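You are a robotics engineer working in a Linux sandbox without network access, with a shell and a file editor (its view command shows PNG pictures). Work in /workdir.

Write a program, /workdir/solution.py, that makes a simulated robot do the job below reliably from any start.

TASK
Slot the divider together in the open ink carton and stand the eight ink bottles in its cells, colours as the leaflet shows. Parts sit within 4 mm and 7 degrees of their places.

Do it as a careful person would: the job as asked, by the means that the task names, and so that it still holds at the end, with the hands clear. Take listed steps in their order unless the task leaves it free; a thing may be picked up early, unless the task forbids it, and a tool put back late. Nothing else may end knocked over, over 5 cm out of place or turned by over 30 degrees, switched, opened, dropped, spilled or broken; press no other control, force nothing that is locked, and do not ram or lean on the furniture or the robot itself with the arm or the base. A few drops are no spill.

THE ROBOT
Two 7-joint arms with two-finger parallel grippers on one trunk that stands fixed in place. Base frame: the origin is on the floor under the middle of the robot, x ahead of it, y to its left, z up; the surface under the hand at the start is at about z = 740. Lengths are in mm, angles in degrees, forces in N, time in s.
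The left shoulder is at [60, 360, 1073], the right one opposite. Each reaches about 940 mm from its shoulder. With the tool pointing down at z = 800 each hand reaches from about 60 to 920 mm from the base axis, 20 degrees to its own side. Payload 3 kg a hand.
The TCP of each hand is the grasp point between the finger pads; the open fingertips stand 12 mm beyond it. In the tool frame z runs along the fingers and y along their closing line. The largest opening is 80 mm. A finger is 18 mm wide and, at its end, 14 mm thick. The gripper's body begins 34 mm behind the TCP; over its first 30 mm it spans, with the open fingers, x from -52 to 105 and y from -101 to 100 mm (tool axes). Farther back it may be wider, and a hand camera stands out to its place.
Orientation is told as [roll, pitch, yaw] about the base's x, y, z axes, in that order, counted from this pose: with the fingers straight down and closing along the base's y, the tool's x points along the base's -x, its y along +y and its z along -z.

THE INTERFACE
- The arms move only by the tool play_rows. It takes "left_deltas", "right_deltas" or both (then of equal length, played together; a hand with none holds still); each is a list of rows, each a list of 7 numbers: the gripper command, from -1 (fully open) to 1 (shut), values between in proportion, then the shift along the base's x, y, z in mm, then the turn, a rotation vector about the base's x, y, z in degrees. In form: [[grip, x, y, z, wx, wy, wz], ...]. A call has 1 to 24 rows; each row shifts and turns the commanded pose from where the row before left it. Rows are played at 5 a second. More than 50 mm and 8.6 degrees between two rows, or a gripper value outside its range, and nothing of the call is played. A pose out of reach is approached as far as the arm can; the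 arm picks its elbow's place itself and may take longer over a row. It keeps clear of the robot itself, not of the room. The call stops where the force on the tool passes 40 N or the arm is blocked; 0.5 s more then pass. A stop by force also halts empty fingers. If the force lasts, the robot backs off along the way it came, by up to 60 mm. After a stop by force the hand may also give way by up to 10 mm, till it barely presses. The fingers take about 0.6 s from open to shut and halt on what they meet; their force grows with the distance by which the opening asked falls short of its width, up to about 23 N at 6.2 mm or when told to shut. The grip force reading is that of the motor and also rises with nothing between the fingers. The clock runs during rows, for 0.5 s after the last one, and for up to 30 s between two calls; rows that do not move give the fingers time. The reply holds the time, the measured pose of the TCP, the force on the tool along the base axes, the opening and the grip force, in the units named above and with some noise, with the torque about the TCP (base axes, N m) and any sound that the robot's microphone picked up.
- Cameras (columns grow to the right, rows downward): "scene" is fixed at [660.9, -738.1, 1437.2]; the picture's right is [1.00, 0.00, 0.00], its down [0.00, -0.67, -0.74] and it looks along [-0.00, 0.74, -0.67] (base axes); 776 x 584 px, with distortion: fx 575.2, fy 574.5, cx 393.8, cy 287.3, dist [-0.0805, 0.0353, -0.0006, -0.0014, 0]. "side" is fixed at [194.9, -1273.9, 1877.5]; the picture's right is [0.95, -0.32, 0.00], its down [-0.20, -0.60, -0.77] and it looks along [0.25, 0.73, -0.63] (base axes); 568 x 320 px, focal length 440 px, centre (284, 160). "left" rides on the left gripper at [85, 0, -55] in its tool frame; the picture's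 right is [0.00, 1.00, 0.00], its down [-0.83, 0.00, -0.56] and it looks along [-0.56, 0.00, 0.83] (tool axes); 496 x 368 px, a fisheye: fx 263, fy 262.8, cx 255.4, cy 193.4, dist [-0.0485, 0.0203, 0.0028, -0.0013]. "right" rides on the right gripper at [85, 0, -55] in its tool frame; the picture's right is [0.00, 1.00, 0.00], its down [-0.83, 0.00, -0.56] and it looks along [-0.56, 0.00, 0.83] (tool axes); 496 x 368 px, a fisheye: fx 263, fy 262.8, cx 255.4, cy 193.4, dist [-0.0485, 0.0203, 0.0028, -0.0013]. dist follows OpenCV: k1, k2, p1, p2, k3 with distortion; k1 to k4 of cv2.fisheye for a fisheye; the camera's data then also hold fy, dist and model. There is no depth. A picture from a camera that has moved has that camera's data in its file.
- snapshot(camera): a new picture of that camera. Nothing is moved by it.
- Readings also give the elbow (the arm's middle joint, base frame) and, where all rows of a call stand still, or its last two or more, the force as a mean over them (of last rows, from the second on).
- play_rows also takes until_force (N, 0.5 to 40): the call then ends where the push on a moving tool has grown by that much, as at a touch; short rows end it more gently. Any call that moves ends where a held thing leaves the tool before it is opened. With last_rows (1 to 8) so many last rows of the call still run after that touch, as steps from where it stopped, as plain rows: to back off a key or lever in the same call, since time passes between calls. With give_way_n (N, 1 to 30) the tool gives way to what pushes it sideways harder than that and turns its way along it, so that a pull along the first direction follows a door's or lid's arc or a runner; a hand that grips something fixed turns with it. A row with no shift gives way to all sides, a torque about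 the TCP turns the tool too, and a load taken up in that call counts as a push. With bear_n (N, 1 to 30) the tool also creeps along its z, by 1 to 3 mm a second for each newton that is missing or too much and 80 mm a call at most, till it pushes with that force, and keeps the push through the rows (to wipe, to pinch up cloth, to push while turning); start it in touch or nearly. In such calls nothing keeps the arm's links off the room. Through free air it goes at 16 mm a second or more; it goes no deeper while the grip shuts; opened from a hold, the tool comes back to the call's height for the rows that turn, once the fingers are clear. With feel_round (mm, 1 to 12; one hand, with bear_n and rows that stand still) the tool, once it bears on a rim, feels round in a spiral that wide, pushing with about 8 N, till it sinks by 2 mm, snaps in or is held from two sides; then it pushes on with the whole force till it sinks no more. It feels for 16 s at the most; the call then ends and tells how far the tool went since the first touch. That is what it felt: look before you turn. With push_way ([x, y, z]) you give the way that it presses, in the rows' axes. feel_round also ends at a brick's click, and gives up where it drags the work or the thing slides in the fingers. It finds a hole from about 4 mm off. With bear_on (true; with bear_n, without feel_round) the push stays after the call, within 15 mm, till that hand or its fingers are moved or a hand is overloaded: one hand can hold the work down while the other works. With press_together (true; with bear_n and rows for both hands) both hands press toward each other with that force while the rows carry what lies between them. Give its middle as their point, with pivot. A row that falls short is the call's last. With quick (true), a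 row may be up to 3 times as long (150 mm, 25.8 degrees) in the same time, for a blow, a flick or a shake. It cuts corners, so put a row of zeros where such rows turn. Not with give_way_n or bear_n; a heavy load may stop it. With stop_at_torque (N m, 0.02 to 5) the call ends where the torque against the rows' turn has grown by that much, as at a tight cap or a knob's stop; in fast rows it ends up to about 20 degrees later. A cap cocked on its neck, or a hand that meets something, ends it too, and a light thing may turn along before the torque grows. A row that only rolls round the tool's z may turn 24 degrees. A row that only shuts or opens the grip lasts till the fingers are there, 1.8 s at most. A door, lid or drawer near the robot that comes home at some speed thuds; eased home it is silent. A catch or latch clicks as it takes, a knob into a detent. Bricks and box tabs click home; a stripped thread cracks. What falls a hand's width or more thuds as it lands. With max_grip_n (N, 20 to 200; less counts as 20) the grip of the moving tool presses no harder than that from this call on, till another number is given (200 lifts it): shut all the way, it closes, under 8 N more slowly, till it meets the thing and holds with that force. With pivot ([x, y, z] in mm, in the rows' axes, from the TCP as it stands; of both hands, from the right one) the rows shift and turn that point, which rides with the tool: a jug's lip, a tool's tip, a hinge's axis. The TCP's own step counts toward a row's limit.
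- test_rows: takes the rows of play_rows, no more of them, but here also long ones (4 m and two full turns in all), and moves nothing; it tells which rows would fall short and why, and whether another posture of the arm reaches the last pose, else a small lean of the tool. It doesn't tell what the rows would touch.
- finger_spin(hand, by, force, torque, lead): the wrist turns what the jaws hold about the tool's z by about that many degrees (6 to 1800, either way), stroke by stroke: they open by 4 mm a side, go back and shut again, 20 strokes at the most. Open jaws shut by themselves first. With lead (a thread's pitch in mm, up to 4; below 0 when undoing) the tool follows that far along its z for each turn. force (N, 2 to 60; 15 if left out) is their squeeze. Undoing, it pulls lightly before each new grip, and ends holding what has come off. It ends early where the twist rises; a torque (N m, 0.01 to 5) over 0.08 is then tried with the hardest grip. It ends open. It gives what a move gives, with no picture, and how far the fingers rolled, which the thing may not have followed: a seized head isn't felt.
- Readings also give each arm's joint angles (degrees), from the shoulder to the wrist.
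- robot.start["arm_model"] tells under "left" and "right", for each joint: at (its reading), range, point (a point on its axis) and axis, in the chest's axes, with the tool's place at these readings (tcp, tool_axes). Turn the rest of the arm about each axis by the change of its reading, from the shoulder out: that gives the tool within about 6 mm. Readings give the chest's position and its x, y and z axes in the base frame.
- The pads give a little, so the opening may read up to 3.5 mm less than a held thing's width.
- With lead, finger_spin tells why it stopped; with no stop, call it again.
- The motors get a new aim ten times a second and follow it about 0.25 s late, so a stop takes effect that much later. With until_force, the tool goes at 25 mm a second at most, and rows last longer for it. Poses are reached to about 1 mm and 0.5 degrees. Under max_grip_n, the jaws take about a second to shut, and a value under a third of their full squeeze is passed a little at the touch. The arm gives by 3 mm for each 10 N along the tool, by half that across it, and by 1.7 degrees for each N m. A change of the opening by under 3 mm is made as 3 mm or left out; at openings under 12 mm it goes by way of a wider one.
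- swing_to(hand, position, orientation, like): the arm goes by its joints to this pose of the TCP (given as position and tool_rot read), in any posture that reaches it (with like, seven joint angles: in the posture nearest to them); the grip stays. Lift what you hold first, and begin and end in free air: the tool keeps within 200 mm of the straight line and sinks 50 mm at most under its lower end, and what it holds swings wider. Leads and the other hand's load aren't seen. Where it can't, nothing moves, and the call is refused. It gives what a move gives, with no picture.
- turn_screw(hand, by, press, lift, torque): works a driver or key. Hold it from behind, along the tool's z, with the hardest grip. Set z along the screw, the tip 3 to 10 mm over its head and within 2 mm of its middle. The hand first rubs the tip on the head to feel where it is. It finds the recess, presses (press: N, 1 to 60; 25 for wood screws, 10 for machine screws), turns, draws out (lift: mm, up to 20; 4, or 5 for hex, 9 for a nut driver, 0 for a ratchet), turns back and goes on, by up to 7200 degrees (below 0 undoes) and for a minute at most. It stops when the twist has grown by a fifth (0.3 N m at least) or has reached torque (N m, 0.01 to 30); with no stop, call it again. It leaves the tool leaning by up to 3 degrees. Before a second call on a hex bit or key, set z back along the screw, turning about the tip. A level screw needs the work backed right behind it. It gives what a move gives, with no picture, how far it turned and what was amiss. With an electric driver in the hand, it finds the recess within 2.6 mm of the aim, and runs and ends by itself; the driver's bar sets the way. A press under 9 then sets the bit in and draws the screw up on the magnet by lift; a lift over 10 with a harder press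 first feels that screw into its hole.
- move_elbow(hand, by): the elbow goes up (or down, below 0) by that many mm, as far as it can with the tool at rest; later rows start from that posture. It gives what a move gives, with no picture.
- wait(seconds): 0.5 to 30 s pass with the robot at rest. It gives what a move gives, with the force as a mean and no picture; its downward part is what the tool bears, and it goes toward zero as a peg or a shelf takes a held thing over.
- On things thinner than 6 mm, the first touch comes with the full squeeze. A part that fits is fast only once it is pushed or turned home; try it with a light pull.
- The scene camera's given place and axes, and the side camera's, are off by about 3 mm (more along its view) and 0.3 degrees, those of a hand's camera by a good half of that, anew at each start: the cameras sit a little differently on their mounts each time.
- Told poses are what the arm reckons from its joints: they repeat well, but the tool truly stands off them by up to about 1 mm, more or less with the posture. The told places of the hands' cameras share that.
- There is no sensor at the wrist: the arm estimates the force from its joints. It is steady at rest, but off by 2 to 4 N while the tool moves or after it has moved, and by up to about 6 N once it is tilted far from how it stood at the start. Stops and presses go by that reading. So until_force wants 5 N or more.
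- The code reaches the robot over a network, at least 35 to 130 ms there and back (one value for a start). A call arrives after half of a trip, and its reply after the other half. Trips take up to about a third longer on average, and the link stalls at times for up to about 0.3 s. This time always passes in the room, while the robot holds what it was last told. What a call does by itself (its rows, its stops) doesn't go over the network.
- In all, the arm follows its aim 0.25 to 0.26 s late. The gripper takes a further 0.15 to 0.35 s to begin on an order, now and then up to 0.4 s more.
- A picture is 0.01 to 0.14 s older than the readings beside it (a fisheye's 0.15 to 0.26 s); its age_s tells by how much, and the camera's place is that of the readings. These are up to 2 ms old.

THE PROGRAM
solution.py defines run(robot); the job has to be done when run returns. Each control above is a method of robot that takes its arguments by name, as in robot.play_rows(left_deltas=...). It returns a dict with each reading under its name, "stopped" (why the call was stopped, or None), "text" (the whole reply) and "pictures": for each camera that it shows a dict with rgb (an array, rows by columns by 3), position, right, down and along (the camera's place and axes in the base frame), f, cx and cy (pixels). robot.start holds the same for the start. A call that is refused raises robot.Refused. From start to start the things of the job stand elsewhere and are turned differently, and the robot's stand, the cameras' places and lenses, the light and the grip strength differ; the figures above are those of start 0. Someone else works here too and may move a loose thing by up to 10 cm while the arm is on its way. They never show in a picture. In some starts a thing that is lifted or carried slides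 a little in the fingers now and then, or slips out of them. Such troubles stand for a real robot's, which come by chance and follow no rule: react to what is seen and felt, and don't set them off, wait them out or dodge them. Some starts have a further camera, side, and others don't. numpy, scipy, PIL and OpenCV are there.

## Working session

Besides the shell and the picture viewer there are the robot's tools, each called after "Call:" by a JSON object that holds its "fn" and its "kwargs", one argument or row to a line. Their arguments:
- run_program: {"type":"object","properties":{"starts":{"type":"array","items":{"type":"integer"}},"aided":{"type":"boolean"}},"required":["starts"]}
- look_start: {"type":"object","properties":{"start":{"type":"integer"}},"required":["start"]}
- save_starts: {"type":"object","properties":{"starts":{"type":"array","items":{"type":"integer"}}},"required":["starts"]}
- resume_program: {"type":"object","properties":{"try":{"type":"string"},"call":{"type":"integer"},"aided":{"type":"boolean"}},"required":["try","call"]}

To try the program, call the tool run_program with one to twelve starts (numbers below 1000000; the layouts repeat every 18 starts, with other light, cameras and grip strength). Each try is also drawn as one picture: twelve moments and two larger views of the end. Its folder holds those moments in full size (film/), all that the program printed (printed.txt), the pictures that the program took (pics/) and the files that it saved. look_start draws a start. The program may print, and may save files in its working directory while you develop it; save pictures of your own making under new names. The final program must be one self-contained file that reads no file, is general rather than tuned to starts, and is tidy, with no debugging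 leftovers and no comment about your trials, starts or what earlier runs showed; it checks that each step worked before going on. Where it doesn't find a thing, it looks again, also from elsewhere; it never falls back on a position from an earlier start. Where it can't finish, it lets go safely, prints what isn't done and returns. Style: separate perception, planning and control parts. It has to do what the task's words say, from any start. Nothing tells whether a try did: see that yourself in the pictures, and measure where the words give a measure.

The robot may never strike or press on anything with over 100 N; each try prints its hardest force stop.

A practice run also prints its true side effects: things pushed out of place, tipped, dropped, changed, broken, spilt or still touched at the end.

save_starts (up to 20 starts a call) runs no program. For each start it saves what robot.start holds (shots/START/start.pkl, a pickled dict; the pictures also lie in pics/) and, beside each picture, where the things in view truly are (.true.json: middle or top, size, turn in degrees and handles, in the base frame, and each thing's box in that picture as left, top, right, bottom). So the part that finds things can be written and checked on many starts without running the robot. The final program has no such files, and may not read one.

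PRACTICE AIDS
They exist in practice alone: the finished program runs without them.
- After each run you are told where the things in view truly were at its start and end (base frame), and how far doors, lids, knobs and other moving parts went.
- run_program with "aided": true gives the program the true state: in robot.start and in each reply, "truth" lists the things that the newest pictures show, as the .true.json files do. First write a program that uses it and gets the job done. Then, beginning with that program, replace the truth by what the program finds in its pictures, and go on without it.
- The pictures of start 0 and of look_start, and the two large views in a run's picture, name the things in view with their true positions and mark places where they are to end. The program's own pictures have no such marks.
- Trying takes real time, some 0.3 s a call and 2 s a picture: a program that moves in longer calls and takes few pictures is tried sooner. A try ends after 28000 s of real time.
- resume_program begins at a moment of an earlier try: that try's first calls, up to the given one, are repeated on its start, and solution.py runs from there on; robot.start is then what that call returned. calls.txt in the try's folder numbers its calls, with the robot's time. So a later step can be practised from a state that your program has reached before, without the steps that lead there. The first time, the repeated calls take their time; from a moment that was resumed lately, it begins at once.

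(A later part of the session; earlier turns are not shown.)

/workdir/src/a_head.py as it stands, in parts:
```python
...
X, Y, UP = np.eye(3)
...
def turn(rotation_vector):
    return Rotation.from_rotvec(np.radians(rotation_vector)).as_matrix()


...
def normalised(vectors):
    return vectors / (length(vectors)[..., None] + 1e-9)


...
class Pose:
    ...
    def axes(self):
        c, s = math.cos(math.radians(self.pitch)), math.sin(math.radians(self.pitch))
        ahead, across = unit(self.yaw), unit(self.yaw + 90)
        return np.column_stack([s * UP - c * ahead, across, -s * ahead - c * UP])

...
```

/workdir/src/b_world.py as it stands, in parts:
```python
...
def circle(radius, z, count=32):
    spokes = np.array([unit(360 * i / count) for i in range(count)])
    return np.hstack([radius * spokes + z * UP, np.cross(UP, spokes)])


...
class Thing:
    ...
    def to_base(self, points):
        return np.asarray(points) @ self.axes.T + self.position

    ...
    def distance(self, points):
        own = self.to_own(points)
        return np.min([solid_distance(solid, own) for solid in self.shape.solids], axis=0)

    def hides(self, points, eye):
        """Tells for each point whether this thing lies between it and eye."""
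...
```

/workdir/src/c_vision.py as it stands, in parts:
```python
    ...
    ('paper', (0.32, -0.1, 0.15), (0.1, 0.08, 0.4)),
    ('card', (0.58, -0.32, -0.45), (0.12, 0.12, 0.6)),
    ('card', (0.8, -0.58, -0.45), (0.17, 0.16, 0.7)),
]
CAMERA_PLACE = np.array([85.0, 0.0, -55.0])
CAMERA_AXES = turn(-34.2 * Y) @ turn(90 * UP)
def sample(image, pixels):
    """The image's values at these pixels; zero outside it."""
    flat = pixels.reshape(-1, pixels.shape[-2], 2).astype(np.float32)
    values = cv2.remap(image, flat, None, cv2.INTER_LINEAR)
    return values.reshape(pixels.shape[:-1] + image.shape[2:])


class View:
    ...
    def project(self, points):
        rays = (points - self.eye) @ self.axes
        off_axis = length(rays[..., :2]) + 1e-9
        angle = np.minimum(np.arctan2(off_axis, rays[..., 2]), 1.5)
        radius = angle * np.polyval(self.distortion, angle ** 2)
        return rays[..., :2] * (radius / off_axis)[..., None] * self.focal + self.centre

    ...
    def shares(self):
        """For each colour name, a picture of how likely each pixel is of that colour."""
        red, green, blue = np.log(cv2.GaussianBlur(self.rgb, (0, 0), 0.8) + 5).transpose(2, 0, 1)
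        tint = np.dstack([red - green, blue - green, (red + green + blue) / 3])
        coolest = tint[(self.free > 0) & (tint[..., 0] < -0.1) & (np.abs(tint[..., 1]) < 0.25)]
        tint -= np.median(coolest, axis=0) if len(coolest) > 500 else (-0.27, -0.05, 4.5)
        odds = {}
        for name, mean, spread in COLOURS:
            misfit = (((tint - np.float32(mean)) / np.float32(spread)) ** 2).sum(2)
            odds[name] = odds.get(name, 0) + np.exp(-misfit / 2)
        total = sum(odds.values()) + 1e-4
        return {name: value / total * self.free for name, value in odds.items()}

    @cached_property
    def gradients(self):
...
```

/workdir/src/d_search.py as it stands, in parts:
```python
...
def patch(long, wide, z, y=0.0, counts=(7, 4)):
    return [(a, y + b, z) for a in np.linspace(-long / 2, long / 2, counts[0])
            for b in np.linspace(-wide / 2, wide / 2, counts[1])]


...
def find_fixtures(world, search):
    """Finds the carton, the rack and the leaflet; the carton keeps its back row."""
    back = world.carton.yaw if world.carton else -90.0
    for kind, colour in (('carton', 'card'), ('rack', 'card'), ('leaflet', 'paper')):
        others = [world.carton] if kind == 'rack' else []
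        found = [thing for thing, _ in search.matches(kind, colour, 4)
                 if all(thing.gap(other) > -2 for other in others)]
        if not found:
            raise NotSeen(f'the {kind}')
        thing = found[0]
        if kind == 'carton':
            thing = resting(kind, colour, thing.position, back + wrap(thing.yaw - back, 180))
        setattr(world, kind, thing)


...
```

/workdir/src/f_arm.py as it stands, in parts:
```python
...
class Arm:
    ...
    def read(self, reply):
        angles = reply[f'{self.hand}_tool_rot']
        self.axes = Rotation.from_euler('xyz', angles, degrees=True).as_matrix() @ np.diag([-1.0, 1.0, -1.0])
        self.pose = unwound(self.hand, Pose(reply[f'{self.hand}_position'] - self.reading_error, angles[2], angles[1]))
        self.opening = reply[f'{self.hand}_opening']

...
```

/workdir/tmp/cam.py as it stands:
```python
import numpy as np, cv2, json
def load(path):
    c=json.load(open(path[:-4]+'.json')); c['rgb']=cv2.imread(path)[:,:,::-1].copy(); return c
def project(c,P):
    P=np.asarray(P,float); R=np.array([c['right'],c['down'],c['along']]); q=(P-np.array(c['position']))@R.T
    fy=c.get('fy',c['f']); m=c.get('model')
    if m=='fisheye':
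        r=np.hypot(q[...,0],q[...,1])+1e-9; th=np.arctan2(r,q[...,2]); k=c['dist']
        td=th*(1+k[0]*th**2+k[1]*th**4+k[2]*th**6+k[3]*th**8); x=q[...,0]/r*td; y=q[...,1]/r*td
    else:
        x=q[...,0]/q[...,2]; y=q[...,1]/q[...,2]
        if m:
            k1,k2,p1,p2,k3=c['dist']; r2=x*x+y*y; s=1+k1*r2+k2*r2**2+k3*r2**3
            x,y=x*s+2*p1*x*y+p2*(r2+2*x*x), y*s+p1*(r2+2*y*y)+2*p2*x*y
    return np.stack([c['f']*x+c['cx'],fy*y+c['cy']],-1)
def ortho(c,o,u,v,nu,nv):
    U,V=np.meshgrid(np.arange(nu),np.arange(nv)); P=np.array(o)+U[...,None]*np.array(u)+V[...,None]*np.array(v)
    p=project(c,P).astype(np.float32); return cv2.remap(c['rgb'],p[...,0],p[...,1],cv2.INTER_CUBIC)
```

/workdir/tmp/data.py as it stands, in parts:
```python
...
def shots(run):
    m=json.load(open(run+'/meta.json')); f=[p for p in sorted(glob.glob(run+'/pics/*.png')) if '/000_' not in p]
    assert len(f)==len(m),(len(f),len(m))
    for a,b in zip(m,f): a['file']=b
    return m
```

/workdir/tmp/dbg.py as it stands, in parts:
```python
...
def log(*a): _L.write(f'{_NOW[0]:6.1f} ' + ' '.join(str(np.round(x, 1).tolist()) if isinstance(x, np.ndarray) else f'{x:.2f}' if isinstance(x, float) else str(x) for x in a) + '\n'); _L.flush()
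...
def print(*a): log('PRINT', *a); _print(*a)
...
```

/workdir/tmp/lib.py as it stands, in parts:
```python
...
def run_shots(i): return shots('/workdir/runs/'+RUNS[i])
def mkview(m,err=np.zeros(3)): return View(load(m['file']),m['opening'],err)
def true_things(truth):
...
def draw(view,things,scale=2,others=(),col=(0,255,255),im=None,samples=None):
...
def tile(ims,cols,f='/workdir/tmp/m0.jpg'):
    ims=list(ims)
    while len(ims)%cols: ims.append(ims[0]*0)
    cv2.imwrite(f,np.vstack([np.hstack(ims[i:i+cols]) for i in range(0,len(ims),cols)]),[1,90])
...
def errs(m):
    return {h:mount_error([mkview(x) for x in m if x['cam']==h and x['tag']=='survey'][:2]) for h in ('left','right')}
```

Call:
{"fn": "run_program", "kwargs": {
  "starts": [1,13,7,0],
  "aided": true
}}

```text
start 1: the program ran to its end; ended at 372 s after 298 calls; force stops 0; side effects: none; picture: runs/011_start1/film.png
truly, at the start (base frame, mm): open ink carton middle [473.0, -111.0, 767.0], turned 48.0 degrees; long divider strip middle [763.0, 183.0, 772.0], turned -51.0 degrees; short divider strip middle [646.0, 89.0, 772.0], turned -51.0 degrees; short divider strip middle [685.0, 120.0, 772.0], turned -51.0 degrees; short divider strip middle [724.0, 152.0, 772.0], turned -51.0 degrees; black stencil ink bottle middle [769.0, -101.0, 783.0], turned -67.0 degrees; black stencil ink bottle middle [689.0, -394.0, 783.0], turned -158.0 degrees; blue stencil ink bottle middle [638.0, -245.0, 783.0], turned -8.0 degrees; blue stencil ink bottle middle [745.0, -183.0, 783.0], turned 90.0 degrees; red stencil ink bottle middle [650.0, -31.0, 783.0], turned -136.0 degrees; red stencil ink bottle middle [625.0, -105.0, 783.0], turned -161.0 degrees; green stencil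 ink bottle middle [622.0, -399.0, 783.0], turned -37.0 degrees; green stencil ink bottle middle [671.0, -178.0, 783.0], turned 25.0 degrees; strip rack middle [705.0, 136.0, 751.0], turned -51.0 degrees; ink pack leaflet middle [963.0, -143.0, 873.0], turned -92.0 degrees
truly, at the end (base frame, mm): open ink carton middle [473.0, -111.0, 767.0], turned 48.0 degrees; long divider strip middle [474.0, -111.0, 768.0], turned -132.0 degrees; short divider strip middle [474.0, -111.0, 768.0], turned -43.0 degrees; short divider strip middle [500.0, -82.0, 768.0], turned -43.0 degrees; short divider strip middle [447.0, -141.0, 768.0], turned -42.0 degrees; black stencil ink bottle middle [472.0, -83.0, 787.0], turned -79.0 degrees; black stencil ink bottle middle [449.0, -169.0, 787.0], turned -125.0 degrees; blue stencil ink bottle middle [499.0, -53.0, 787.0], turned -65.0 degrees; blue stencil ink bottle middle [475.0, -139.0, 787.0], turned 109.0 degrees; red stencil ink bottle middle [501.0, -110.0, 787.0], turned -135.0 degrees; red stencil ink bottle middle [419.0, -142.0, 787.0], turned 172.0 degrees; green stencil ink bottle middle [447.0, -113.0, 787.0], turned -34.0 degrees; green stencil ink bottle middle [528.0, -80.0, 787.0], turned 44.0 degrees
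done

start 13: the program ran to its end; ended at 865 s after 651 calls; force stops 0; side effects: none; picture: runs/011_start13/film.png
truly, at the start (base frame, mm): open ink carton middle [590.0, -170.0, 767.0], turned -167.0 degrees; long divider strip middle [644.0, 119.0, 772.0], turned -111.0 degrees; short divider strip middle [504.0, 172.0, 772.0], turned -111.0 degrees; short divider strip middle [551.0, 154.0, 772.0], turned -111.0 degrees; short divider strip middle [598.0, 137.0, 772.0], turned -111.0 degrees; black stencil ink bottle middle [637.0, -503.0, 783.0], turned -112.0 degrees; black stencil ink bottle middle [603.0, -45.0, 783.0], turned 9.0 degrees; blue stencil ink bottle middle [645.0, -426.0, 783.0], turned -33.0 degrees; blue stencil ink bottle middle [725.0, -304.0, 783.0], turned 29.0 degrees; red stencil ink bottle middle [591.0, -288.0, 783.0], turned -172.0 degrees; red stencil ink bottle middle [443.0, -201.0, 783.0], turned 164.0 degrees; green stencil ink bottle middle [571.0, -374.0, 783.0], turned 115.0 degrees; green stencil ink bottle middle [651.0, -359.0, 783.0], turned 132.0 degrees; strip rack middle [574.0, 146.0, 751.0], turned -111.0 degrees; ink pack leaflet middle [887.0, -77.0, 873.0], turned -92.0 degrees
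truly, at the end (base frame, mm): open ink carton middle [590.0, -169.0, 767.0], turned -167.0 degrees; long divider strip middle [590.0, -169.0, 768.0], turned 14.0 degrees; short divider strip middle [590.0, -169.0, 768.0], turned -76.0 degrees; short divider strip middle [284.0, 603.0, 741.0], turned 110.0 degrees; short divider strip middle [654.0, -16.0, 764.0], turned -81.0 degrees; black stencil ink bottle middle [637.0, -503.0, 783.0], turned -112.0 degrees; black stencil ink bottle middle [603.0, -45.0, 783.0], turned 9.0 degrees; blue stencil ink bottle middle [645.0, -426.0, 783.0], turned -33.0 degrees; blue stencil ink bottle middle [725.0, -304.0, 783.0], turned 29.0 degrees; red stencil ink bottle middle [591.0, -288.0, 783.0], turned -172.0 degrees; red stencil ink bottle middle [443.0, -201.0, 783.0], turned 164.0 degrees; green stencil ink bottle middle [571.0, -374.0, 783.0], turned 115.0 degrees; green stencil ink bottle middle [651.0, -359.0, 783.0], turned 132.0 degrees
the short strip slipped out of the left hand; looking round again
the left hand missed the short strip; looking round again
the left hand missed the short strip; looking round again
no way found to bring the next part to its place; looking round again
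the left hand missed the short strip; looking round again
no way found to bring the next part to its place; looking round again
the left hand missed the short strip; looking round again
the left hand missed the short strip; looking round again
the left hand missed the short strip; looking round again
the left hand missed the short strip; looking round again
no clear way found for the left arm; looking round again
the short strip slipped out of the left hand; looking round again
the right hand missed the short strip; looking round again
the right hand missed the short strip; looking round again
the right hand missed the short strip; looking round again
the right hand missed the short strip; looking round again
not done: short strip, short strip, green bottle, red bottle, blue bottle, black bottle, blue bottle, black bottle, green bottle, red bottle

start 7: the program ran to its end; ended at 370 s after 273 calls; force stops 0; side effects: none; picture: runs/011_start7/film.png
truly, at the start (base frame, mm): open ink carton middle [437.0, -46.0, 767.0], turned -92.0 degrees; long divider strip middle [713.0, 259.0, 772.0], turned -94.0 degrees; short divider strip middle [564.0, 269.0, 772.0], turned -94.0 degrees; short divider strip middle [614.0, 266.0, 772.0], turned -94.0 degrees; short divider strip middle [663.0, 262.0, 772.0], turned -94.0 degrees; black stencil ink bottle middle [351.0, -268.0, 783.0], turned -119.0 degrees; black stencil ink bottle middle [608.0, 43.0, 783.0], turned -135.0 degrees; blue stencil ink bottle middle [665.0, -123.0, 783.0], turned -152.0 degrees; blue stencil ink bottle middle [669.0, -202.0, 783.0], turned -142.0 degrees; red stencil ink bottle middle [683.0, -280.0, 783.0], turned -156.0 degrees; red stencil ink bottle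 middle [810.0, -331.0, 783.0], turned -133.0 degrees; green stencil ink bottle middle [612.0, -472.0, 783.0], turned -48.0 degrees; green stencil ink bottle middle [647.0, 137.0, 783.0], turned 84.0 degrees; strip rack middle [638.0, 264.0, 751.0], turned -94.0 degrees; ink pack leaflet middle [872.0, 83.0, 873.0], turned -85.0 degrees
truly, at the end (base frame, mm): open ink carton middle [436.0, -46.0, 767.0], turned -92.0 degrees; long divider strip middle [437.0, -46.0, 768.0], turned -92.0 degrees; short divider strip middle [437.0, -46.0, 768.0], turned -1.0 degrees; short divider strip middle [438.0, -6.0, 768.0], turned -3.0 degrees; short divider strip middle [436.0, -86.0, 768.0], turned -1.0 degrees; black stencil ink bottle middle [419.0, -24.0, 787.0], turned -91.0 degrees; black stencil ink bottle middle [454.0, -108.0, 787.0], turned -92.0 degrees; blue stencil ink bottle middle [418.0, 14.0, 787.0], turned -170.0 degrees; blue stencil ink bottle middle [455.0, -67.0, 787.0], turned -84.0 degrees; red stencil ink bottle middle [414.0, -105.0, 787.0], turned -113.0 degrees; red stencil ink bottle middle [457.0, -27.0, 787.0], turned -60.0 degrees; green stencil ink bottle middle [416.0, -65.0, 787.0], turned 10.0 degrees; green stencil ink bottle middle [459.0, 13.0, 787.0], turned 54.0 degrees
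done

start 0: the program ran to its end; ended at 3342 s after 2458 calls; force stops 0; side effects: none; picture: runs/011_start0/film.png
truly, at the start (base frame, mm): open ink carton middle [765.0, -24.0, 767.0], turned -1.0 degrees; long divider strip middle [679.0, 244.0, 772.0], turned -76.0 degrees; short divider strip middle [533.0, 207.0, 772.0], turned -76.0 degrees; short divider strip middle [582.0, 220.0, 772.0], turned -76.0 degrees; short divider strip middle [630.0, 232.0, 772.0], turned -76.0 degrees; black stencil ink bottle middle [693.0, -120.0, 783.0], turned 127.0 degrees; black stencil ink bottle middle [721.0, -358.0, 783.0], turned 25.0 degrees; blue stencil ink bottle middle [835.0, -258.0, 783.0], turned 118.0 degrees; blue stencil ink bottle middle [539.0, -132.0, 783.0], turned -143.0 degrees; red stencil ink bottle middle [628.0, 16.0, 783.0], turned 112.0 degrees; red stencil ink bottle middle [568.0, -399.0, 783.0], turned 51.0 degrees; green stencil ink bottle middle [658.0, -209.0, 783.0], turned -62.0 degrees; green stencil ink bottle middle [788.0, 66.0, 783.0], turned -59.0 degrees; strip rack middle [606.0, 226.0, 751.0], turned -76.0 degrees
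truly, at the end (base frame, mm): open ink carton middle [783.0, 0.0, 767.0], turned 16.0 degrees; short divider strip middle [803.0, 8.0, 785.0], turned 107.0 degrees; short divider strip middle [741.0, -12.0, 771.0], turned -75.0 degrees; short divider strip middle [819.0, 28.0, 785.0], turned -67.0 degrees; black stencil ink bottle middle [764.0, -27.0, 789.0], turned 95.0 degrees; black stencil ink bottle middle [836.0, 38.0, 790.0], turned -130.0 degrees; blue stencil ink bottle middle [729.0, -37.0, 789.0], turned -153.0 degrees; blue stencil ink bottle middle [794.0, 25.0, 790.0], turned -154.0 degrees; red stencil ink bottle middle [848.0, -4.0, 790.0], turned 84.0 degrees; red stencil ink bottle middle [756.0, 12.0, 790.0], turned 89.0 degrees; green stencil ink bottle middle [718.0, 3.0, 790.0], turned -34.0 degrees; green stencil ink bottle middle [807.0, -15.0, 789.0], turned -39.0 degrees
cannot see the red bottle in its place; looking round again
cannot see the carton where it was; looking round again
cannot see the black bottle in its place; looking round again
the black bottle does not go in; taking it anew
the black bottle does not go in; taking it anew
the black bottle does not go in; taking it anew
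cannot see the black bottle in its place; looking round again
cannot see the black bottle in its place; looking round again
the green bottle does not go in; taking it anew
the green bottle does not go in; taking it anew
the green bottle does not go in; taking it anew
the green bottle does not go in; taking it anew
the green bottle does not go in; taking it anew
the green bottle does not go in; taking it anew
the green bottle does not go in; taking it anew
the green bottle does not go in; taking it anew
the green bottle does not go in; taking it anew
the green bottle does not go in; taking it anew
the green bottle does not go in; taking it anew
the green bottle does not go in; taking it anew
the green bottle does not go in; taking it anew
the green bottle does not go in; taking it anew
the green bottle does not go in; taking it anew
the green bottle does not go in; taking it anew
the green bottle does not go in; taking it anew
the green bottle does not go in; taking it anew
the green bottle does not go in; taking it anew
the green bottle does not go in; taking it anew
cannot see the green bottle in its place; looking round again
cannot see the green bottle in its place; looking round again
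the fingers met something on their way to the green bottle; looking round again
the fingers met something on their way to the green bottle; looking round again
cannot see the red bottle in its place; looking round again
no way found to bring the next part to its place; looking round again
no way found to bring the next part to its place; looking round again
no way found to bring the next part to its place; looking round again
no way found to bring the next part to its place; looking round again
no way found to bring the next part to its place; looking round again
not done: green bottle
```

```bash
cd /workdir; tail -qn1 runs/011_start*/log.txt; grep -v "  pic" runs/011_start0/log.txt | head -75 | cut -c1-200
```

```text
3341.8 END real 4097.15 cpu 228.63
 372.4 END real 418.75 cpu 12.61
 864.8 END real 779.19 cpu 131.89
 369.6 END real 403.40 cpu 13.06
   9.0 mount right [-1.8, 0.6, 0.5]
  20.0 mount left [-0.3, 1.1, -2.5]
  20.0 SURVEY 6 unseen [] carto 765,-26 y-2; rack 607,226 y104; leafl 927,-12 y-87; long  679,243 y104; short 632,231 y104; short 583,219 y104; short 534,207 y104; green 658,-209 y-0; green 789,64 y-0
  20.0 TAKE long strip left cost 21 [674.7, 262.4, 792.0] y-76 p-10 -> [745.0, -25.4, 788.0] y-2 p-10
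  26.7   track long strip 0.74 [-0.8, -0.9, 0.0] -0.01 err [-0.4, -1.9, -1.0] tilt 0
  39.4   held long strip 0.72 [0.1, 0.1, -0.9] 0.00 err [-0.0, -1.7, -0.2] tilt 0
  39.4   track carton 0.77 [0.3, 0.8, 0.5] 0.17 err [0.2, -1.1, -3.5] tilt 0
  41.7   track carton 0.75 [0.0, -0.5, -0.5] -0.03 err [0.3, -1.6, -4.0] tilt 0
  48.3   lower True [0.4, -0.2, 1.3]
  51.6   track carton 0.82 [0.9, 0.1, 0.3] 0.06 err [0.2, -1.5, -3.8] tilt 0
  51.6   track long strip 0.75 [0.2, -0.4, 0.0] -0.22 err [0.4, -0.8, -0.8] tilt 0
  51.6 TAKE short strip right cost 23 [538.8, 187.7, 792.0] y104 p0 -> [765.7, -45.5, 804.7] y89 p0
  62.4   track short strip 0.50 [3.5, -20.6, 0.0] 0.15 err [4.5, -21.4, -1.0] tilt 0
  79.0   held short strip 0.51 [-5.2, -0.0, 6.2] 0.00 err [-0.7, -15.7, -7.3] tilt 1
  79.0   track carton 0.84 [-1.2, 2.5, -0.1] -0.10 err [-1.0, 1.0, -3.9] tilt 0
  80.5   track carton 0.78 [-0.0, -1.0, -0.4] -0.02 err [-1.0, -0.0, -4.3] tilt 0
  84.8   lower False [0.7, -0.5, 12.1]
  87.5   track carton 0.75 [0.8, 9.0, 0.2] 0.09 err [-0.1, 1.0, -4.0] tilt 0
  93.6   lower True [1.1, 0.3, 2.0]
  96.5   track carton 0.81 [0.3, 0.3, 0.1] 0.01 err [-0.8, 0.3, -3.9] tilt 0
  96.5   track short strip 0.51 [1.3, 0.3, 0.0] 0.04 err [-0.5, -1.4, -21.9] tilt 58
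  96.5 TAKE short strip left cost 17 [587.7, 200.0, 792.0] y-76 p0 -> [725.7, -33.8, 804.6] y-91 p0
 105.1   track short strip 0.66 [-1.3, -1.3, 0.0] -0.40 err [-0.3, -1.8, -1.0] tilt 0
 115.0   held short strip 0.80 [-0.3, 0.1, -0.6] -0.00 err [-0.4, -1.2, -0.5] tilt 0
 115.0   track carton 0.79 [-0.2, -2.0, 0.5] 0.01 err [-1.0, -1.8, -3.4] tilt 0
 117.9   track carton 0.76 [0.7, -0.3, -0.7] 0.10 err [-0.3, -2.0, -4.1] tilt 0
 122.8   lower True [-0.0, 0.3, -1.0]
 125.7   track carton 0.83 [-0.1, 0.1, 0.9] -0.09 err [-0.4, -2.0, -3.2] tilt 0
 125.7   track short strip 0.85 [1.9, -1.2, 0.0] -0.32 err [0.5, -3.3, -3.2] tilt 1
 125.7 TAKE short strip left cost 43 [627.1, 250.9, 792.0] y-76 p-28 -> [807.1, 2.1, 808.2] y-91 p-28
 129.4   track short strip 0.50 [-2.7, 2.8, 0.0] 0.12 err [-0.8, 2.3, -1.0] tilt 0
 139.0   held short strip 0.67 [3.2, 0.2, -3.7] -0.00 err [-0.6, 7.4, 0.7] tilt 0
 139.0   track carton 0.73 [-0.2, -0.6, -1.8] -0.16 err [-0.5, -2.6, -5.0] tilt 0
 140.7   track carton 0.65 [-0.2, -0.2, 0.3] -0.02 err [-0.7, -2.7, -4.7] tilt 0
 147.3   lower True [-0.3, 0.7, 1.2]
 150.3   track carton 0.73 [1.3, -8.3, 0.4] -1.41 err [-0.4, -3.1, -4.3] tilt 0
 150.3   track short strip 0.61 [-1.2, -3.3, 0.0] 1.63 err [0.4, -3.4, -33.3] tilt 32
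 150.3 TAKE green bottle right cost 2 [658.0, -209.4, 818.0] y15 p0 -> [708.7, -3.0, 821.7] y27 p0
 158.7   track green bottle 0.63 [-0.2, 0.3, 0.0] 0.00 err [-0.2, -0.1, -1.0] tilt 0
 168.4   held green bottle 0.67 [-0.2, 0.0, -0.1] -0.34 err [-0.4, -0.7, -1.2] tilt 0
 168.4   track carton 0.74 [-0.4, 1.8, -0.4] -0.12 err [-0.8, -1.2, -4.7] tilt 0
 170.0   held green bottle 0.72 [0.2, -0.0, 0.5] 1.31 err [0.4, 0.5, -1.5] tilt 0
 170.0   track carton 0.67 [0.4, -0.3, -0.6] 0.02 err [-0.4, -1.6, -5.4] tilt 0
 176.1   lower True [0.4, -0.2, 4.1]
 178.8   track carton 0.67 [-0.0, 0.7, 1.2] 0.05 err [-0.4, -0.9, -4.2] tilt 0
 178.8   track green bottle 0.44 [2.2, -0.5, 0.0] 0.00 err [1.8, 0.7, -4.2] tilt 0
 178.8 TAKE red bottle right cost 0 [566.6, -399.6, 818.0] y0 p0 -> [748.6, -2.9, 821.8] y12 p0
 182.6   track red bottle 0.73 [-0.1, -0.1, 0.0] 0.00 err [-1.5, -0.7, -1.0] tilt 0
 194.1   held red bottle 0.69 [0.2, -0.2, -0.1] 0.73 err [-0.9, -1.0, -0.7] tilt 1
 194.1   track carton 0.80 [-0.1, -0.2, 0.3] 0.04 err [-0.5, -1.1, -3.9] tilt 0
 195.7   held red bottle 0.68 [-0.1, -0.1, -0.2] -0.23 err [-0.6, -0.0, -0.3] tilt 1
 195.7   track carton 0.73 [-0.1, 0.4, -0.1] -0.00 err [-0.6, -0.6, -4.0] tilt 0
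 204.3   lower True [0.2, -0.7, 3.2]
 207.1   track carton 0.71 [0.5, -0.4, 0.7] 0.00 err [-0.1, -1.0, -3.3] tilt 0
 207.1   track red bottle 0.51 [3.8, -1.4, 0.0] 0.00 err [2.8, -1.4, -3.3] tilt 0
 207.1 PRINT cannot see the red bottle in its place; looking round again
 228.9 SURVEY 6 unseen ['red bottle'] carto 768,-25 y-3; rack 607,226 y104; leafl 926,-12 y-88; red b 629,16 y-0; blue  834,-260 y0; blue  539,-132 y-0; black 693,-121 y-0; black 720,-359 y-0; green 7
 242.8   track carton 0.82 [-0.8, 1.8, 0.1] 0.16 err [-0.9, -0.3, -3.9] tilt 0
 242.8   track red bottle 0.46 [-0.7, -1.0, 0.0] 0.00 err [-2.5, -0.3, -3.9] tilt 0
 242.8   track blue bottle 0.17 FAIL [788.1, -4.3, 743.1] y-3 p0 err [-46.9, 253.7, 3.1] tilt 0
 242.8   track black bottle 0.19 FAIL [828.1, -6.3, 743.1] y-3 p0 err [135.1, 113.7, 3.1] tilt 0
 242.8   track blue bottle 0.21 FAIL [706.2, -40.2, 743.1] y-3 p0 err [167.2, 91.8, 3.1] tilt 0
 242.8   track black bottle 0.31 FAIL [746.2, -42.2, 743.1] y-3 p0 err [53.2, 77.8, 3.1] tilt 0
 242.8   track green bottle 0.18 FAIL [786.1, -44.3, 743.1] y-3 p0 err [77.1, -42.3, -3.9] tilt 0
 242.8   track red bottle 0.25 FAIL [826.1, -46.3, 743.1] y-3 p0 err [76.1, -43.3, -3.9] tilt 0
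 253.2 SURVEY 8 unseen [] carto 767,-24 y-3; rack 607,226 y104; leafl 927,-12 y-88; blue  834,-259 y-0; blue  539,-131 y-0; black 693,-120 y-0; black 720,-359 y-0; green 788,65 y0; red b 628,16 y0
 253.2 TAKE blue bottle right cost 10 [539.2, -131.2, 818.0] y30 p-10 -> [788.3, -4.5, 822.0] y12 p-10
 264.1   track blue bottle 0.72 [0.6, -0.3, 0.0] 0.00 err [0.8, 0.4, -1.0] tilt 0
 275.8   held blue bottle 0.69 [0.9, -0.1, -0.3] 0.29 err [0.4, -0.4, -0.8] tilt 0
 275.8   track carton 0.78 [-0.3, 0.1, -0.3] -0.24 err [-0.9, -0.5, -4.3] tilt 0
 277.3   held blue bottle 0.54 [-0.1, -0.0, -0.1] -0.32 err [-0.1, -0.2, -1.2] tilt 0
 277.3   track carton 0.54 [5.6, -0.6, -0.2] -0.07 err [4.6, -1.1, -4.5] tilt 0
 286.5   lower True [-0.8, 0.1, 3.4]
 289.2   track carton 0.43 FAIL [772.6, -24.1, 738.5] y-3 p0 err [4.6, -1.1, -4.5] tilt 0
 289.2 PRINT cannot see the carton where it was; looking round again
```

```bash
cd /workdir && grep -v "pic .* look_round" runs/011_start13/log.txt | head -60 | cut -c1-230
```

```text
   9.4 mount right [-0.4, 0.7, 0.6]
  20.1 mount left [0.1, 0.3, -1.5]
  20.1 SURVEY 6 unseen ['short strip'] carto 591,-170 y-167; rack 575,145 y69; leafl 807,-75 y-92; long  645,118 y69; short 599,136 y69; short 552,154 y69; green 572,-375 y-0; green 653,-359 y0; red b 445,-203 y-0; red b 593,-289 
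  30.7   pic 6 look_closely
  30.7   track carton 0.87 [0.1, -0.2, 1.0] 0.15 err [1.3, -0.5, -3.0] tilt 0
  30.7   track long strip 0.06 FAIL [591.3, -170.5, 744.0] y-167 p0 err [-52.7, -289.5, -4.0] tilt 0
  30.7   track short strip 0.11 FAIL [591.3, -170.5, 744.0] y-77 p0 err [-6.7, -307.5, -4.0] tilt 0
  30.7   track short strip 0.15 FAIL [630.2, -161.2, 744.0] y-77 p0 err [32.2, -298.2, -4.0] tilt 0
  30.7   track short strip 0.08 FAIL [552.4, -179.8, 744.0] y-77 p0 err [-45.6, -316.8, -4.0] tilt 0
  30.7   track green bottle 0.13 FAIL [654.3, -176.0, 744.0] y-167 p0 err [3.3, 183.0, 4.0] tilt 0
  30.7   track red bottle 0.14 FAIL [615.4, -185.3, 744.0] y-167 p0 err [24.4, 102.7, 4.0] tilt 0
  30.7   track blue bottle 0.08 FAIL [576.5, -194.6, 744.0] y-167 p0 err [-148.5, 109.4, 4.0] tilt 0
  30.7   track black bottle 0.17 FAIL [537.6, -203.9, 744.0] y-167 p0 err [-65.4, -158.9, 4.0] tilt 0
  30.7   track blue bottle 0.15 FAIL [645.0, -137.1, 744.0] y-167 p0 err [-80.0, 166.9, 4.0] tilt 0
  30.7   track black bottle 0.11 FAIL [606.1, -146.4, 744.0] y-167 p0 err [3.1, -101.4, 4.0] tilt 0
  30.7   track green bottle 0.11 FAIL [567.2, -155.7, 744.0] y-167 p0 err [-3.8, 218.3, 4.0] tilt 0
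  30.7   track red bottle 0.13 FAIL [528.3, -165.0, 744.0] y-167 p0 err [85.3, 36.0, 4.0] tilt 0
  37.7   pic 7 look_closely
  37.7 SURVEY 8 unseen [] carto 591,-170 y-167; rack 575,145 y69; leafl 808,-75 y-92; long  645,119 y69; short 599,136 y69; short 552,154 y69; short 505,172 y69; green 573,-375 y0; green 653,-360 y0; red b 445,-202 y0; red b 592,-
  37.7 TAKE long strip left cost 19 [645.4, 118.6, 792.0] y-111 p10 -> [591.3, -170.4, 788.0] y13 p10
  46.2   pic 8 take
  46.2   track long strip 0.71 [-0.4, 1.0, 0.0] -0.03 err [1.0, 0.6, -1.0] tilt 0
  58.4   pic 9 carry_over
  58.4   held long strip 0.47 [-1.6, -0.0, 3.0] -0.01 err [1.1, -0.5, -0.9] tilt 0
  58.4   track carton 0.78 [-0.4, -0.4, -1.2] 0.07 err [1.0, -0.8, -5.2] tilt 0
  61.0   pic 10 fill
  61.0   track carton 0.85 [0.4, 0.8, 1.4] 0.02 err [1.3, 0.1, -3.8] tilt 0
  68.5   lower True [0.1, -0.7, -0.2]
  71.6   pic 11 fill
  71.6   track carton 0.91 [-0.3, -0.9, -0.2] 0.03 err [1.1, -0.8, -4.1] tilt 0
  71.6   track long strip 0.74 [-0.5, -0.3, 0.0] 0.25 err [1.6, -1.1, -1.1] tilt 1
  71.6 TAKE short strip left cost 15 [497.7, 153.2, 792.0] y-111 p0 -> [595.7, -190.3, 804.4] y-77 p0
  76.7   pic 12 take
  76.7   track short strip 0.59 [-0.7, 0.3, 0.0] 0.11 err [0.0, 0.1, -1.0] tilt 0
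  88.4   pic 13 carry_over
  88.4   held short strip 0.72 [-0.1, -0.0, -0.1] -0.00 err [1.6, -1.0, -1.0] tilt 0
  88.4   track carton 0.81 [0.3, 0.2, -0.5] -0.03 err [1.4, -0.7, -4.5] tilt 0
  91.0   pic 14 fill
  91.0   track carton 0.79 [-0.4, 0.4, 0.1] 0.11 err [1.0, -0.3, -4.5] tilt 0
  93.9   lower True [0.0, 0.4, -0.6]
  97.8   pic 15 fill
  97.8   track carton 0.82 [-0.0, 0.7, 0.0] -0.11 err [1.0, -0.5, -4.4] tilt 0
  97.8   track short strip 0.76 [-0.4, 0.3, 0.0] 0.14 err [0.6, -0.2, -1.4] tilt 0
  97.8 TAKE short strip left cost 15 [605.8, 154.9, 792.0] y-111 p0 -> [625.2, -140.8, 804.1] y-77 p0
 101.6   pic 16 take
 101.6   track short strip 0.43 [-0.8, 0.8, 0.0] 0.40 err [0.9, 0.1, -1.0] tilt 0
 111.2   STOP stopped in row 8 (left hand): the held thing left the tool; the commanded pose is now the measured one
 111.2 PRINT the short strip slipped out of the left hand; looking round again
 132.4 SURVEY 6 unseen ['short strip'] carto 591,-170 y-167; rack 575,145 y69; leafl 808,-75 y-92; short 501,162 y69; green 573,-375 y0; green 653,-359 y0; red b 445,-203 y0; red b 593,-289 y0; blue  727,-305 y0; blue  647,-427 y0
 138.7   pic 23 look_closely
 138.7   track carton 0.92 [-0.6, 0.3, 0.8] 0.14 err [0.7, -0.5, -3.2] tilt 0
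 138.7   track short strip 0.11 FAIL [629.6, -160.1, 743.8] y-77 p0 err [39.6, 8.9, -0.2] tilt 0
 138.7   track short strip 0.13 FAIL [551.8, -178.8, 743.8] y-77 p0 err [-38.2, -9.8, -0.2] tilt 0
 138.7   track green bottle 0.22 FAIL [653.7, -174.9, 743.8] y-167 p0 err [2.7, 184.1, 3.8] tilt 0
 138.7   track red bottle 0.42 FAIL [614.8, -184.2, 743.8] y-167 p0 err [23.8, 103.8, 3.8] tilt 0
 138.7   track blue bottle 0.25 FAIL [575.9, -193.6, 743.8] y-167 p0 err [-149.1, 110.4, 3.8] tilt 0
 138.7   track black bottle 0.32 FAIL [537.0, -202.9, 743.8] y-167 p0 err [-66.0, -157.9, 3.8] tilt 0
 138.7   track blue bottle 0.25 FAIL [644.4, -136.0, 743.8] y-167 p0 err [-80.6, 168.0, 3.8] tilt 0
 138.7   track black bottle 0.38 FAIL [605.5, -145.3, 743.8] y-167 p0 err [2.5, -100.3, 3.8] tilt 0
 138.7   track green bottle 0.23 FAIL [566.6, -154.7, 743.8] y-167 p0 err [-4.4, 219.3, 3.8] tilt 0
```

```bash
cd /workdir
cat tmp/data.py; cat > tmp/ev9.py <<'E'
import sys; sys.path.insert(0,'tmp')
from lib import *
off=[]
for s in range(18):
    m=run_shots(s); T={}
    for x in m[:6]:
        for t in x['truth']: T[(t['name'],tuple(t['centre']))]=t
    r=[t for t in T.values() if 'rack' in t['name']][0]
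    off.append([np.round((np.array(t['centre'])-r['centre'])@turn(r['yaw']*UP),1)[0] for t in T.values() if 'divider' in t['name']])
print(np.abs(np.concatenate(off)).max())
m=shots('/workdir/runs/011_start13'); m0=shots('/workdir/runs/011_start0')
ims=[draw(mkview(x),[],1) for x in [m[7],m[17],m[20],m[23],m[24]]+[x for x in m0 if x['tag']=='take'][1:2]]
tile(ims,3)
E
python3 tmp/ev9.py
```

```text
import json,glob,sys
sys.path.insert(0,'/workdir/tmp')
from cam import load
def shots(run):
    m=json.load(open(run+'/meta.json')); f=[p for p in sorted(glob.glob(run+'/pics/*.png')) if '/000_' not in p]
    assert len(f)==len(m),(len(f),len(m))
    for a,b in zip(m,f): a['file']=b
    return m
1.3
```

View /workdir/tmp/m0.jpg

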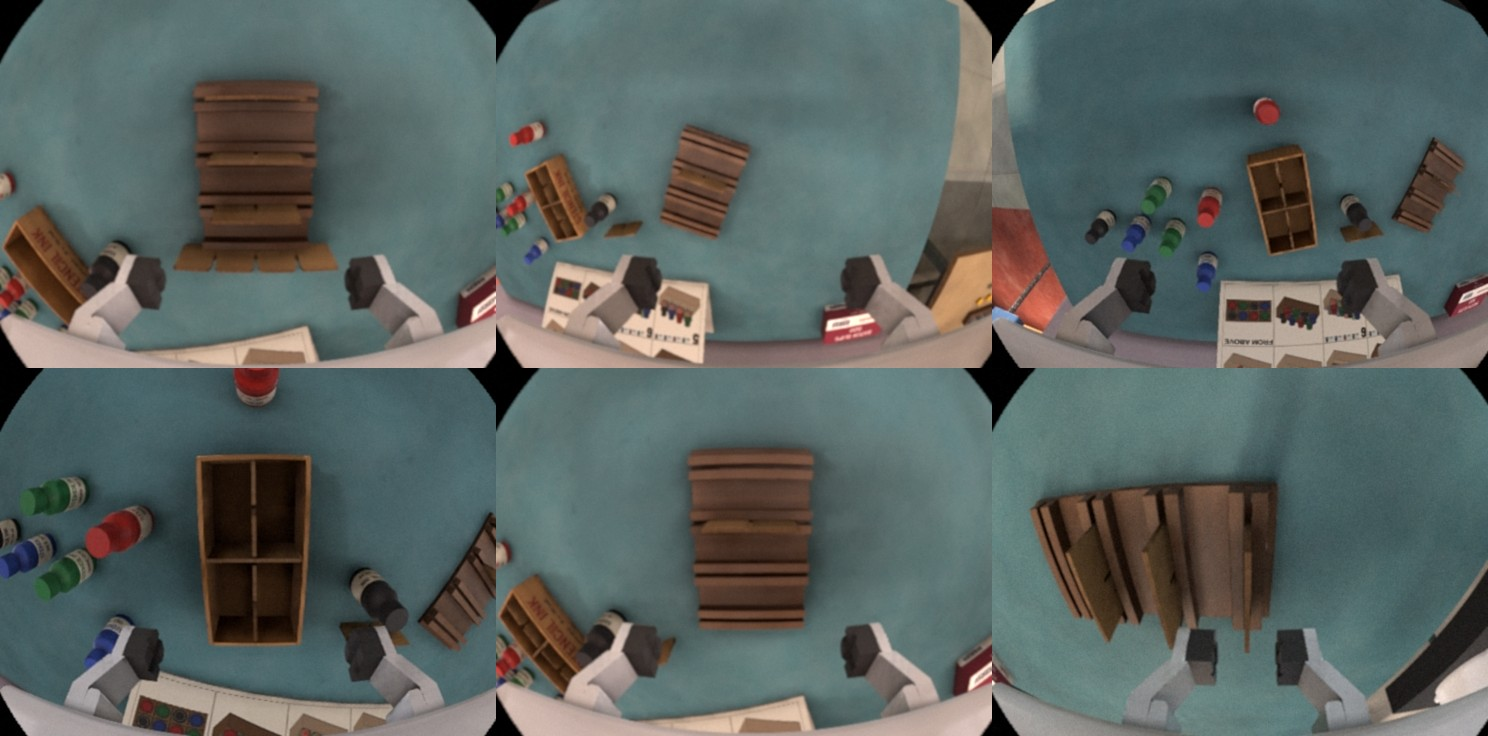

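```bash
cd /workdir && cat > tmp/ev10.py <<'E'
import sys; sys.path.insert(0,'tmp')
from lib import *
def tint(v):
    red, green, blue = np.log(cv2.GaussianBlur(v.rgb, (0, 0), 0.8) + 5).transpose(2, 0, 1)
    t = np.dstack([red - green, blue - green, (red + green + blue) / 3])
    c = t[(v.free > 0) & (t[..., 0] < -0.1) & (np.abs(t[..., 1]) < 0.25)]
    return t-np.median(c,axis=0)
D={'rack':[], 'strip':[], 'carton':[]}
for s in range(18):
    m=run_shots(s); E=errs(m); row={k:[] for k in D}
    for x in m[:24]:
        if x['cam']=='scene' or not (x['tag']=='survey' or x['tag'].startswith('hover')): continue
        v=mkview(x,E[x['cam']]); T=true_things(x['truth']); t=tint(v)
        for th in T:
            if th.kind=='rack': P=th.to_base(np.array(patch(90,170,8,0,(10,30))+patch(90,170,22,0,(10,30)))); P=P[th.distance(P)<0.1]; k='rack'
            elif th.kind in('long','short'):
                P=th.to_base([(a,0,z) for a in np.linspace(-30,30,10) for z in (30,35,40)]); k='strip'
                if abs(normalised(v.eye-th.middle)@th.axes[:,1])<0.25: continue
            elif th.kind=='carton': P=th.to_base(np.array(patch(150,70,5,0,(8,5)))); k='carton'
            else: continue
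            px=v.project(P); ok=sample(v.free,px)>.9
            for o in T:
                if o is not th: ok&=~o.hides(P,v.eye)
            if ok.any(): row[k].append(sample(t,px)[ok])
    out=[s]
    for k in D:
        a=np.vstack(row[k]); D[k].append(a); out+= [k,np.median(a,0), np.percentile(a[:,1],[10,90])]
    print(*out)
im=np.full((500,1500,3),255,np.uint8)
for k,c in zip(D,[(0,0,255),(0,160,0),(255,0,0)]):
    a=np.vstack(D[k]); a=a[np.random.permutation(len(a))[:4000]]
    for r,b,l in a:
        cv2.circle(im,(int(r*400),int(-b*450)),1,c,-1); cv2.circle(im,(int(1000+l*250),int(-b*450)),1,c,-1)
cv2.imwrite('tmp/m0.jpg',im[:,:1200])
E
python3 tmp/ev10.py
```

```text
0 rack [ 0.54 -0.21 -0.48] [-0.31 -0.15] strip [ 0.53 -0.38 -0.69] [-0.46 -0.34] carton [ 0.61 -0.46 -0.49] [-0.52 -0.35]
1 rack [ 0.58 -0.26 -0.66] [-0.37 -0.2 ] strip [ 0.58 -0.43 -0.55] [-0.46 -0.38] carton [ 0.63 -0.48 -0.47] [-0.54 -0.41]
2 rack [ 0.54 -0.22 -0.4 ] [-0.32 -0.15] strip [ 0.56 -0.42 -0.56] [-0.45 -0.39] carton [ 0.64 -0.48 -0.37] [-0.53 -0.4 ]
3 rack [ 0.55 -0.21 -0.44] [-0.33 -0.15] strip [ 0.6  -0.45 -1.01] [-0.57 -0.41] carton [ 0.62 -0.47 -0.45] [-0.5  -0.41]
4 rack [ 0.53 -0.19 -0.36] [-0.3  -0.14] strip [ 0.59 -0.45 -0.83] [-0.52 -0.39] carton [ 0.6  -0.46 -0.47] [-0.5 -0.4]
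5 rack [ 0.55 -0.22 -0.45] [-0.32 -0.15] strip [ 0.54 -0.41 -0.37] [-0.5  -0.37] carton [ 0.67 -0.52 -0.6 ] [-0.59 -0.41]
6 rack [ 0.55 -0.22 -0.53] [-0.38 -0.16] strip [ 0.55 -0.41 -0.63] [-0.47 -0.34] carton [ 0.6  -0.43 -0.36] [-0.52 -0.36]
7 rack [ 0.53 -0.2  -0.54] [-0.29 -0.14] strip [ 0.55 -0.42 -0.8 ] [-0.47 -0.32] carton [ 0.63 -0.48 -0.28] [-0.54 -0.4 ]
8 rack [ 0.54 -0.21 -0.41] [-0.29 -0.16] strip [ 0.57 -0.44 -0.7 ] [-0.5  -0.36] carton [ 0.65 -0.5  -0.37] [-0.54 -0.43]
9 rack [ 0.53 -0.2  -0.37] [-0.28 -0.14] strip [ 0.55 -0.35 -0.63] [-0.39 -0.29] carton [ 0.64 -0.48 -0.35] [-0.52 -0.4 ]
10 rack [ 0.55 -0.21 -0.44] [-0.3  -0.15] strip [ 0.58 -0.41 -0.72] [-0.46 -0.31] carton [ 0.63 -0.47 -0.43] [-0.5 -0.4]
11 rack [ 0.56 -0.22 -0.5 ] [-0.34 -0.16] strip [ 0.58 -0.42 -1.06] [-0.5  -0.35] carton [ 0.62 -0.46 -0.49] [-0.51 -0.33]
12 rack [ 0.56 -0.24 -0.55] [-0.36 -0.17] strip [ 0.56 -0.44 -0.75] [-0.5  -0.37] carton [ 0.6  -0.44 -0.57] [-0.51 -0.37]
13 rack [ 0.55 -0.22 -0.48] [-0.32 -0.17] strip [ 0.57 -0.42 -0.54] [-0.45 -0.38] carton [ 0.64 -0.48 -0.38] [-0.52 -0.42]
14 rack [ 0.54 -0.21 -0.45] [-0.33 -0.16] strip [ 0.56 -0.43 -0.6 ] [-0.48 -0.34] carton [ 0.64 -0.48 -0.37] [-0.53 -0.41]
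15 rack [ 0.54 -0.22 -0.45] [-0.37 -0.14] strip [ 0.56 -0.44 -0.59] [-0.5  -0.41] carton [ 0.62 -0.47 -0.36] [-0.52 -0.4 ]
16 rack [ 0.55 -0.21 -0.5 ] [-0.34 -0.15] strip [ 0.58 -0.4  -0.8 ] [-0.48 -0.33] carton [ 0.64 -0.47 -0.44] [-0.54 -0.35]
17 rack [ 0.55 -0.22 -0.42] [-0.35 -0.15] strip [ 0.6  -0.46 -0.74] [-0.52 -0.35] carton [ 0.63 -0.47 -0.34] [-0.52 -0.39]
```

View /workdir/tmp/m0.jpg

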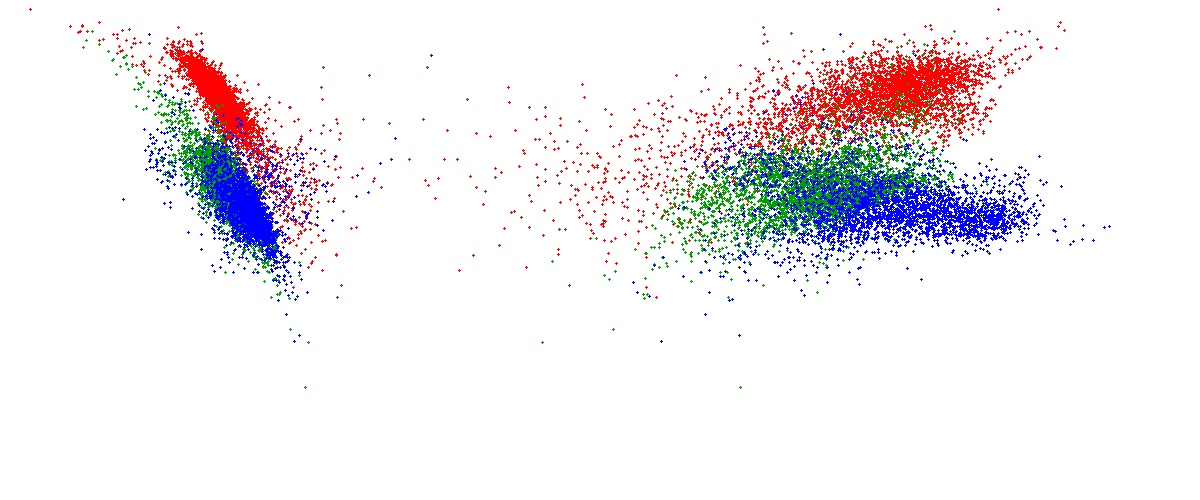

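```bash
cd /workdir && python3 - <<'E'
p='src/c_vision.py'; s=open(p).read()
s=s.replace("""    ('card', (0.58, -0.32, -0.45), (0.12, 0.12, 0.6)),
    ('card', (0.8, -0.58, -0.45), (0.17, 0.16, 0.7)),
]
""","""    ('brown', (0.58, -0.32, -0.45), (0.12, 0.12, 0.6)),
    ('brown', (0.8, -0.58, -0.45), (0.17, 0.16, 0.7)),
]
# The rack's wood is a pinker brown than the card of the carton and the strips.
PINKNESS, WOOD_FROM = (1.1, 1.0, 0.0), 0.29
""")
s=s.replace("""        total = sum(odds.values()) + 1e-4
""","""        total = sum(odds.values()) + 1e-4
        odds['wood'] = odds['brown'] * (0.5 + 8 * (tint @ np.float32(PINKNESS) - WOOD_FROM)).clip(0, 1)
        odds['card'] = odds['brown'] - odds['wood']
""")
open(p,'w').write(s)
p='src/d_search.py'; s=open(p).read()
s=s.replace("(('carton', 'card'), ('rack', 'card'), ('leaflet', 'paper'))","(('carton', 'brown'), ('rack', 'brown'), ('leaflet', 'paper'))")
open(p,'w').write(s)
E
cat > tmp/ev11.py <<'E'
import sys; sys.path.insert(0,'tmp')
from lib import *
m=shots('/workdir/runs/011_start13'); m0=shots('/workdir/runs/011_start0'); m7=shots('/workdir/runs/011_start7')
xs=[m[7],m[17],m[24]]+[x for x in m0 if x['tag']=='take'][1:2]+[[x for x in run_shots(s) if x['tag'].startswith('hover')][1] for s in (3,9,11)]+[m7[3],m7[4]]
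ims=[]
for x in xs:
    v=mkview(x); S=v.shares; ims.append((np.dstack([S['table']*.6,S['card'],S['wood']])*255).clip(0,255).astype(np.uint8))
tile(ims,3)
E
python3 tmp/ev11.py
```

```text
(no output)
```

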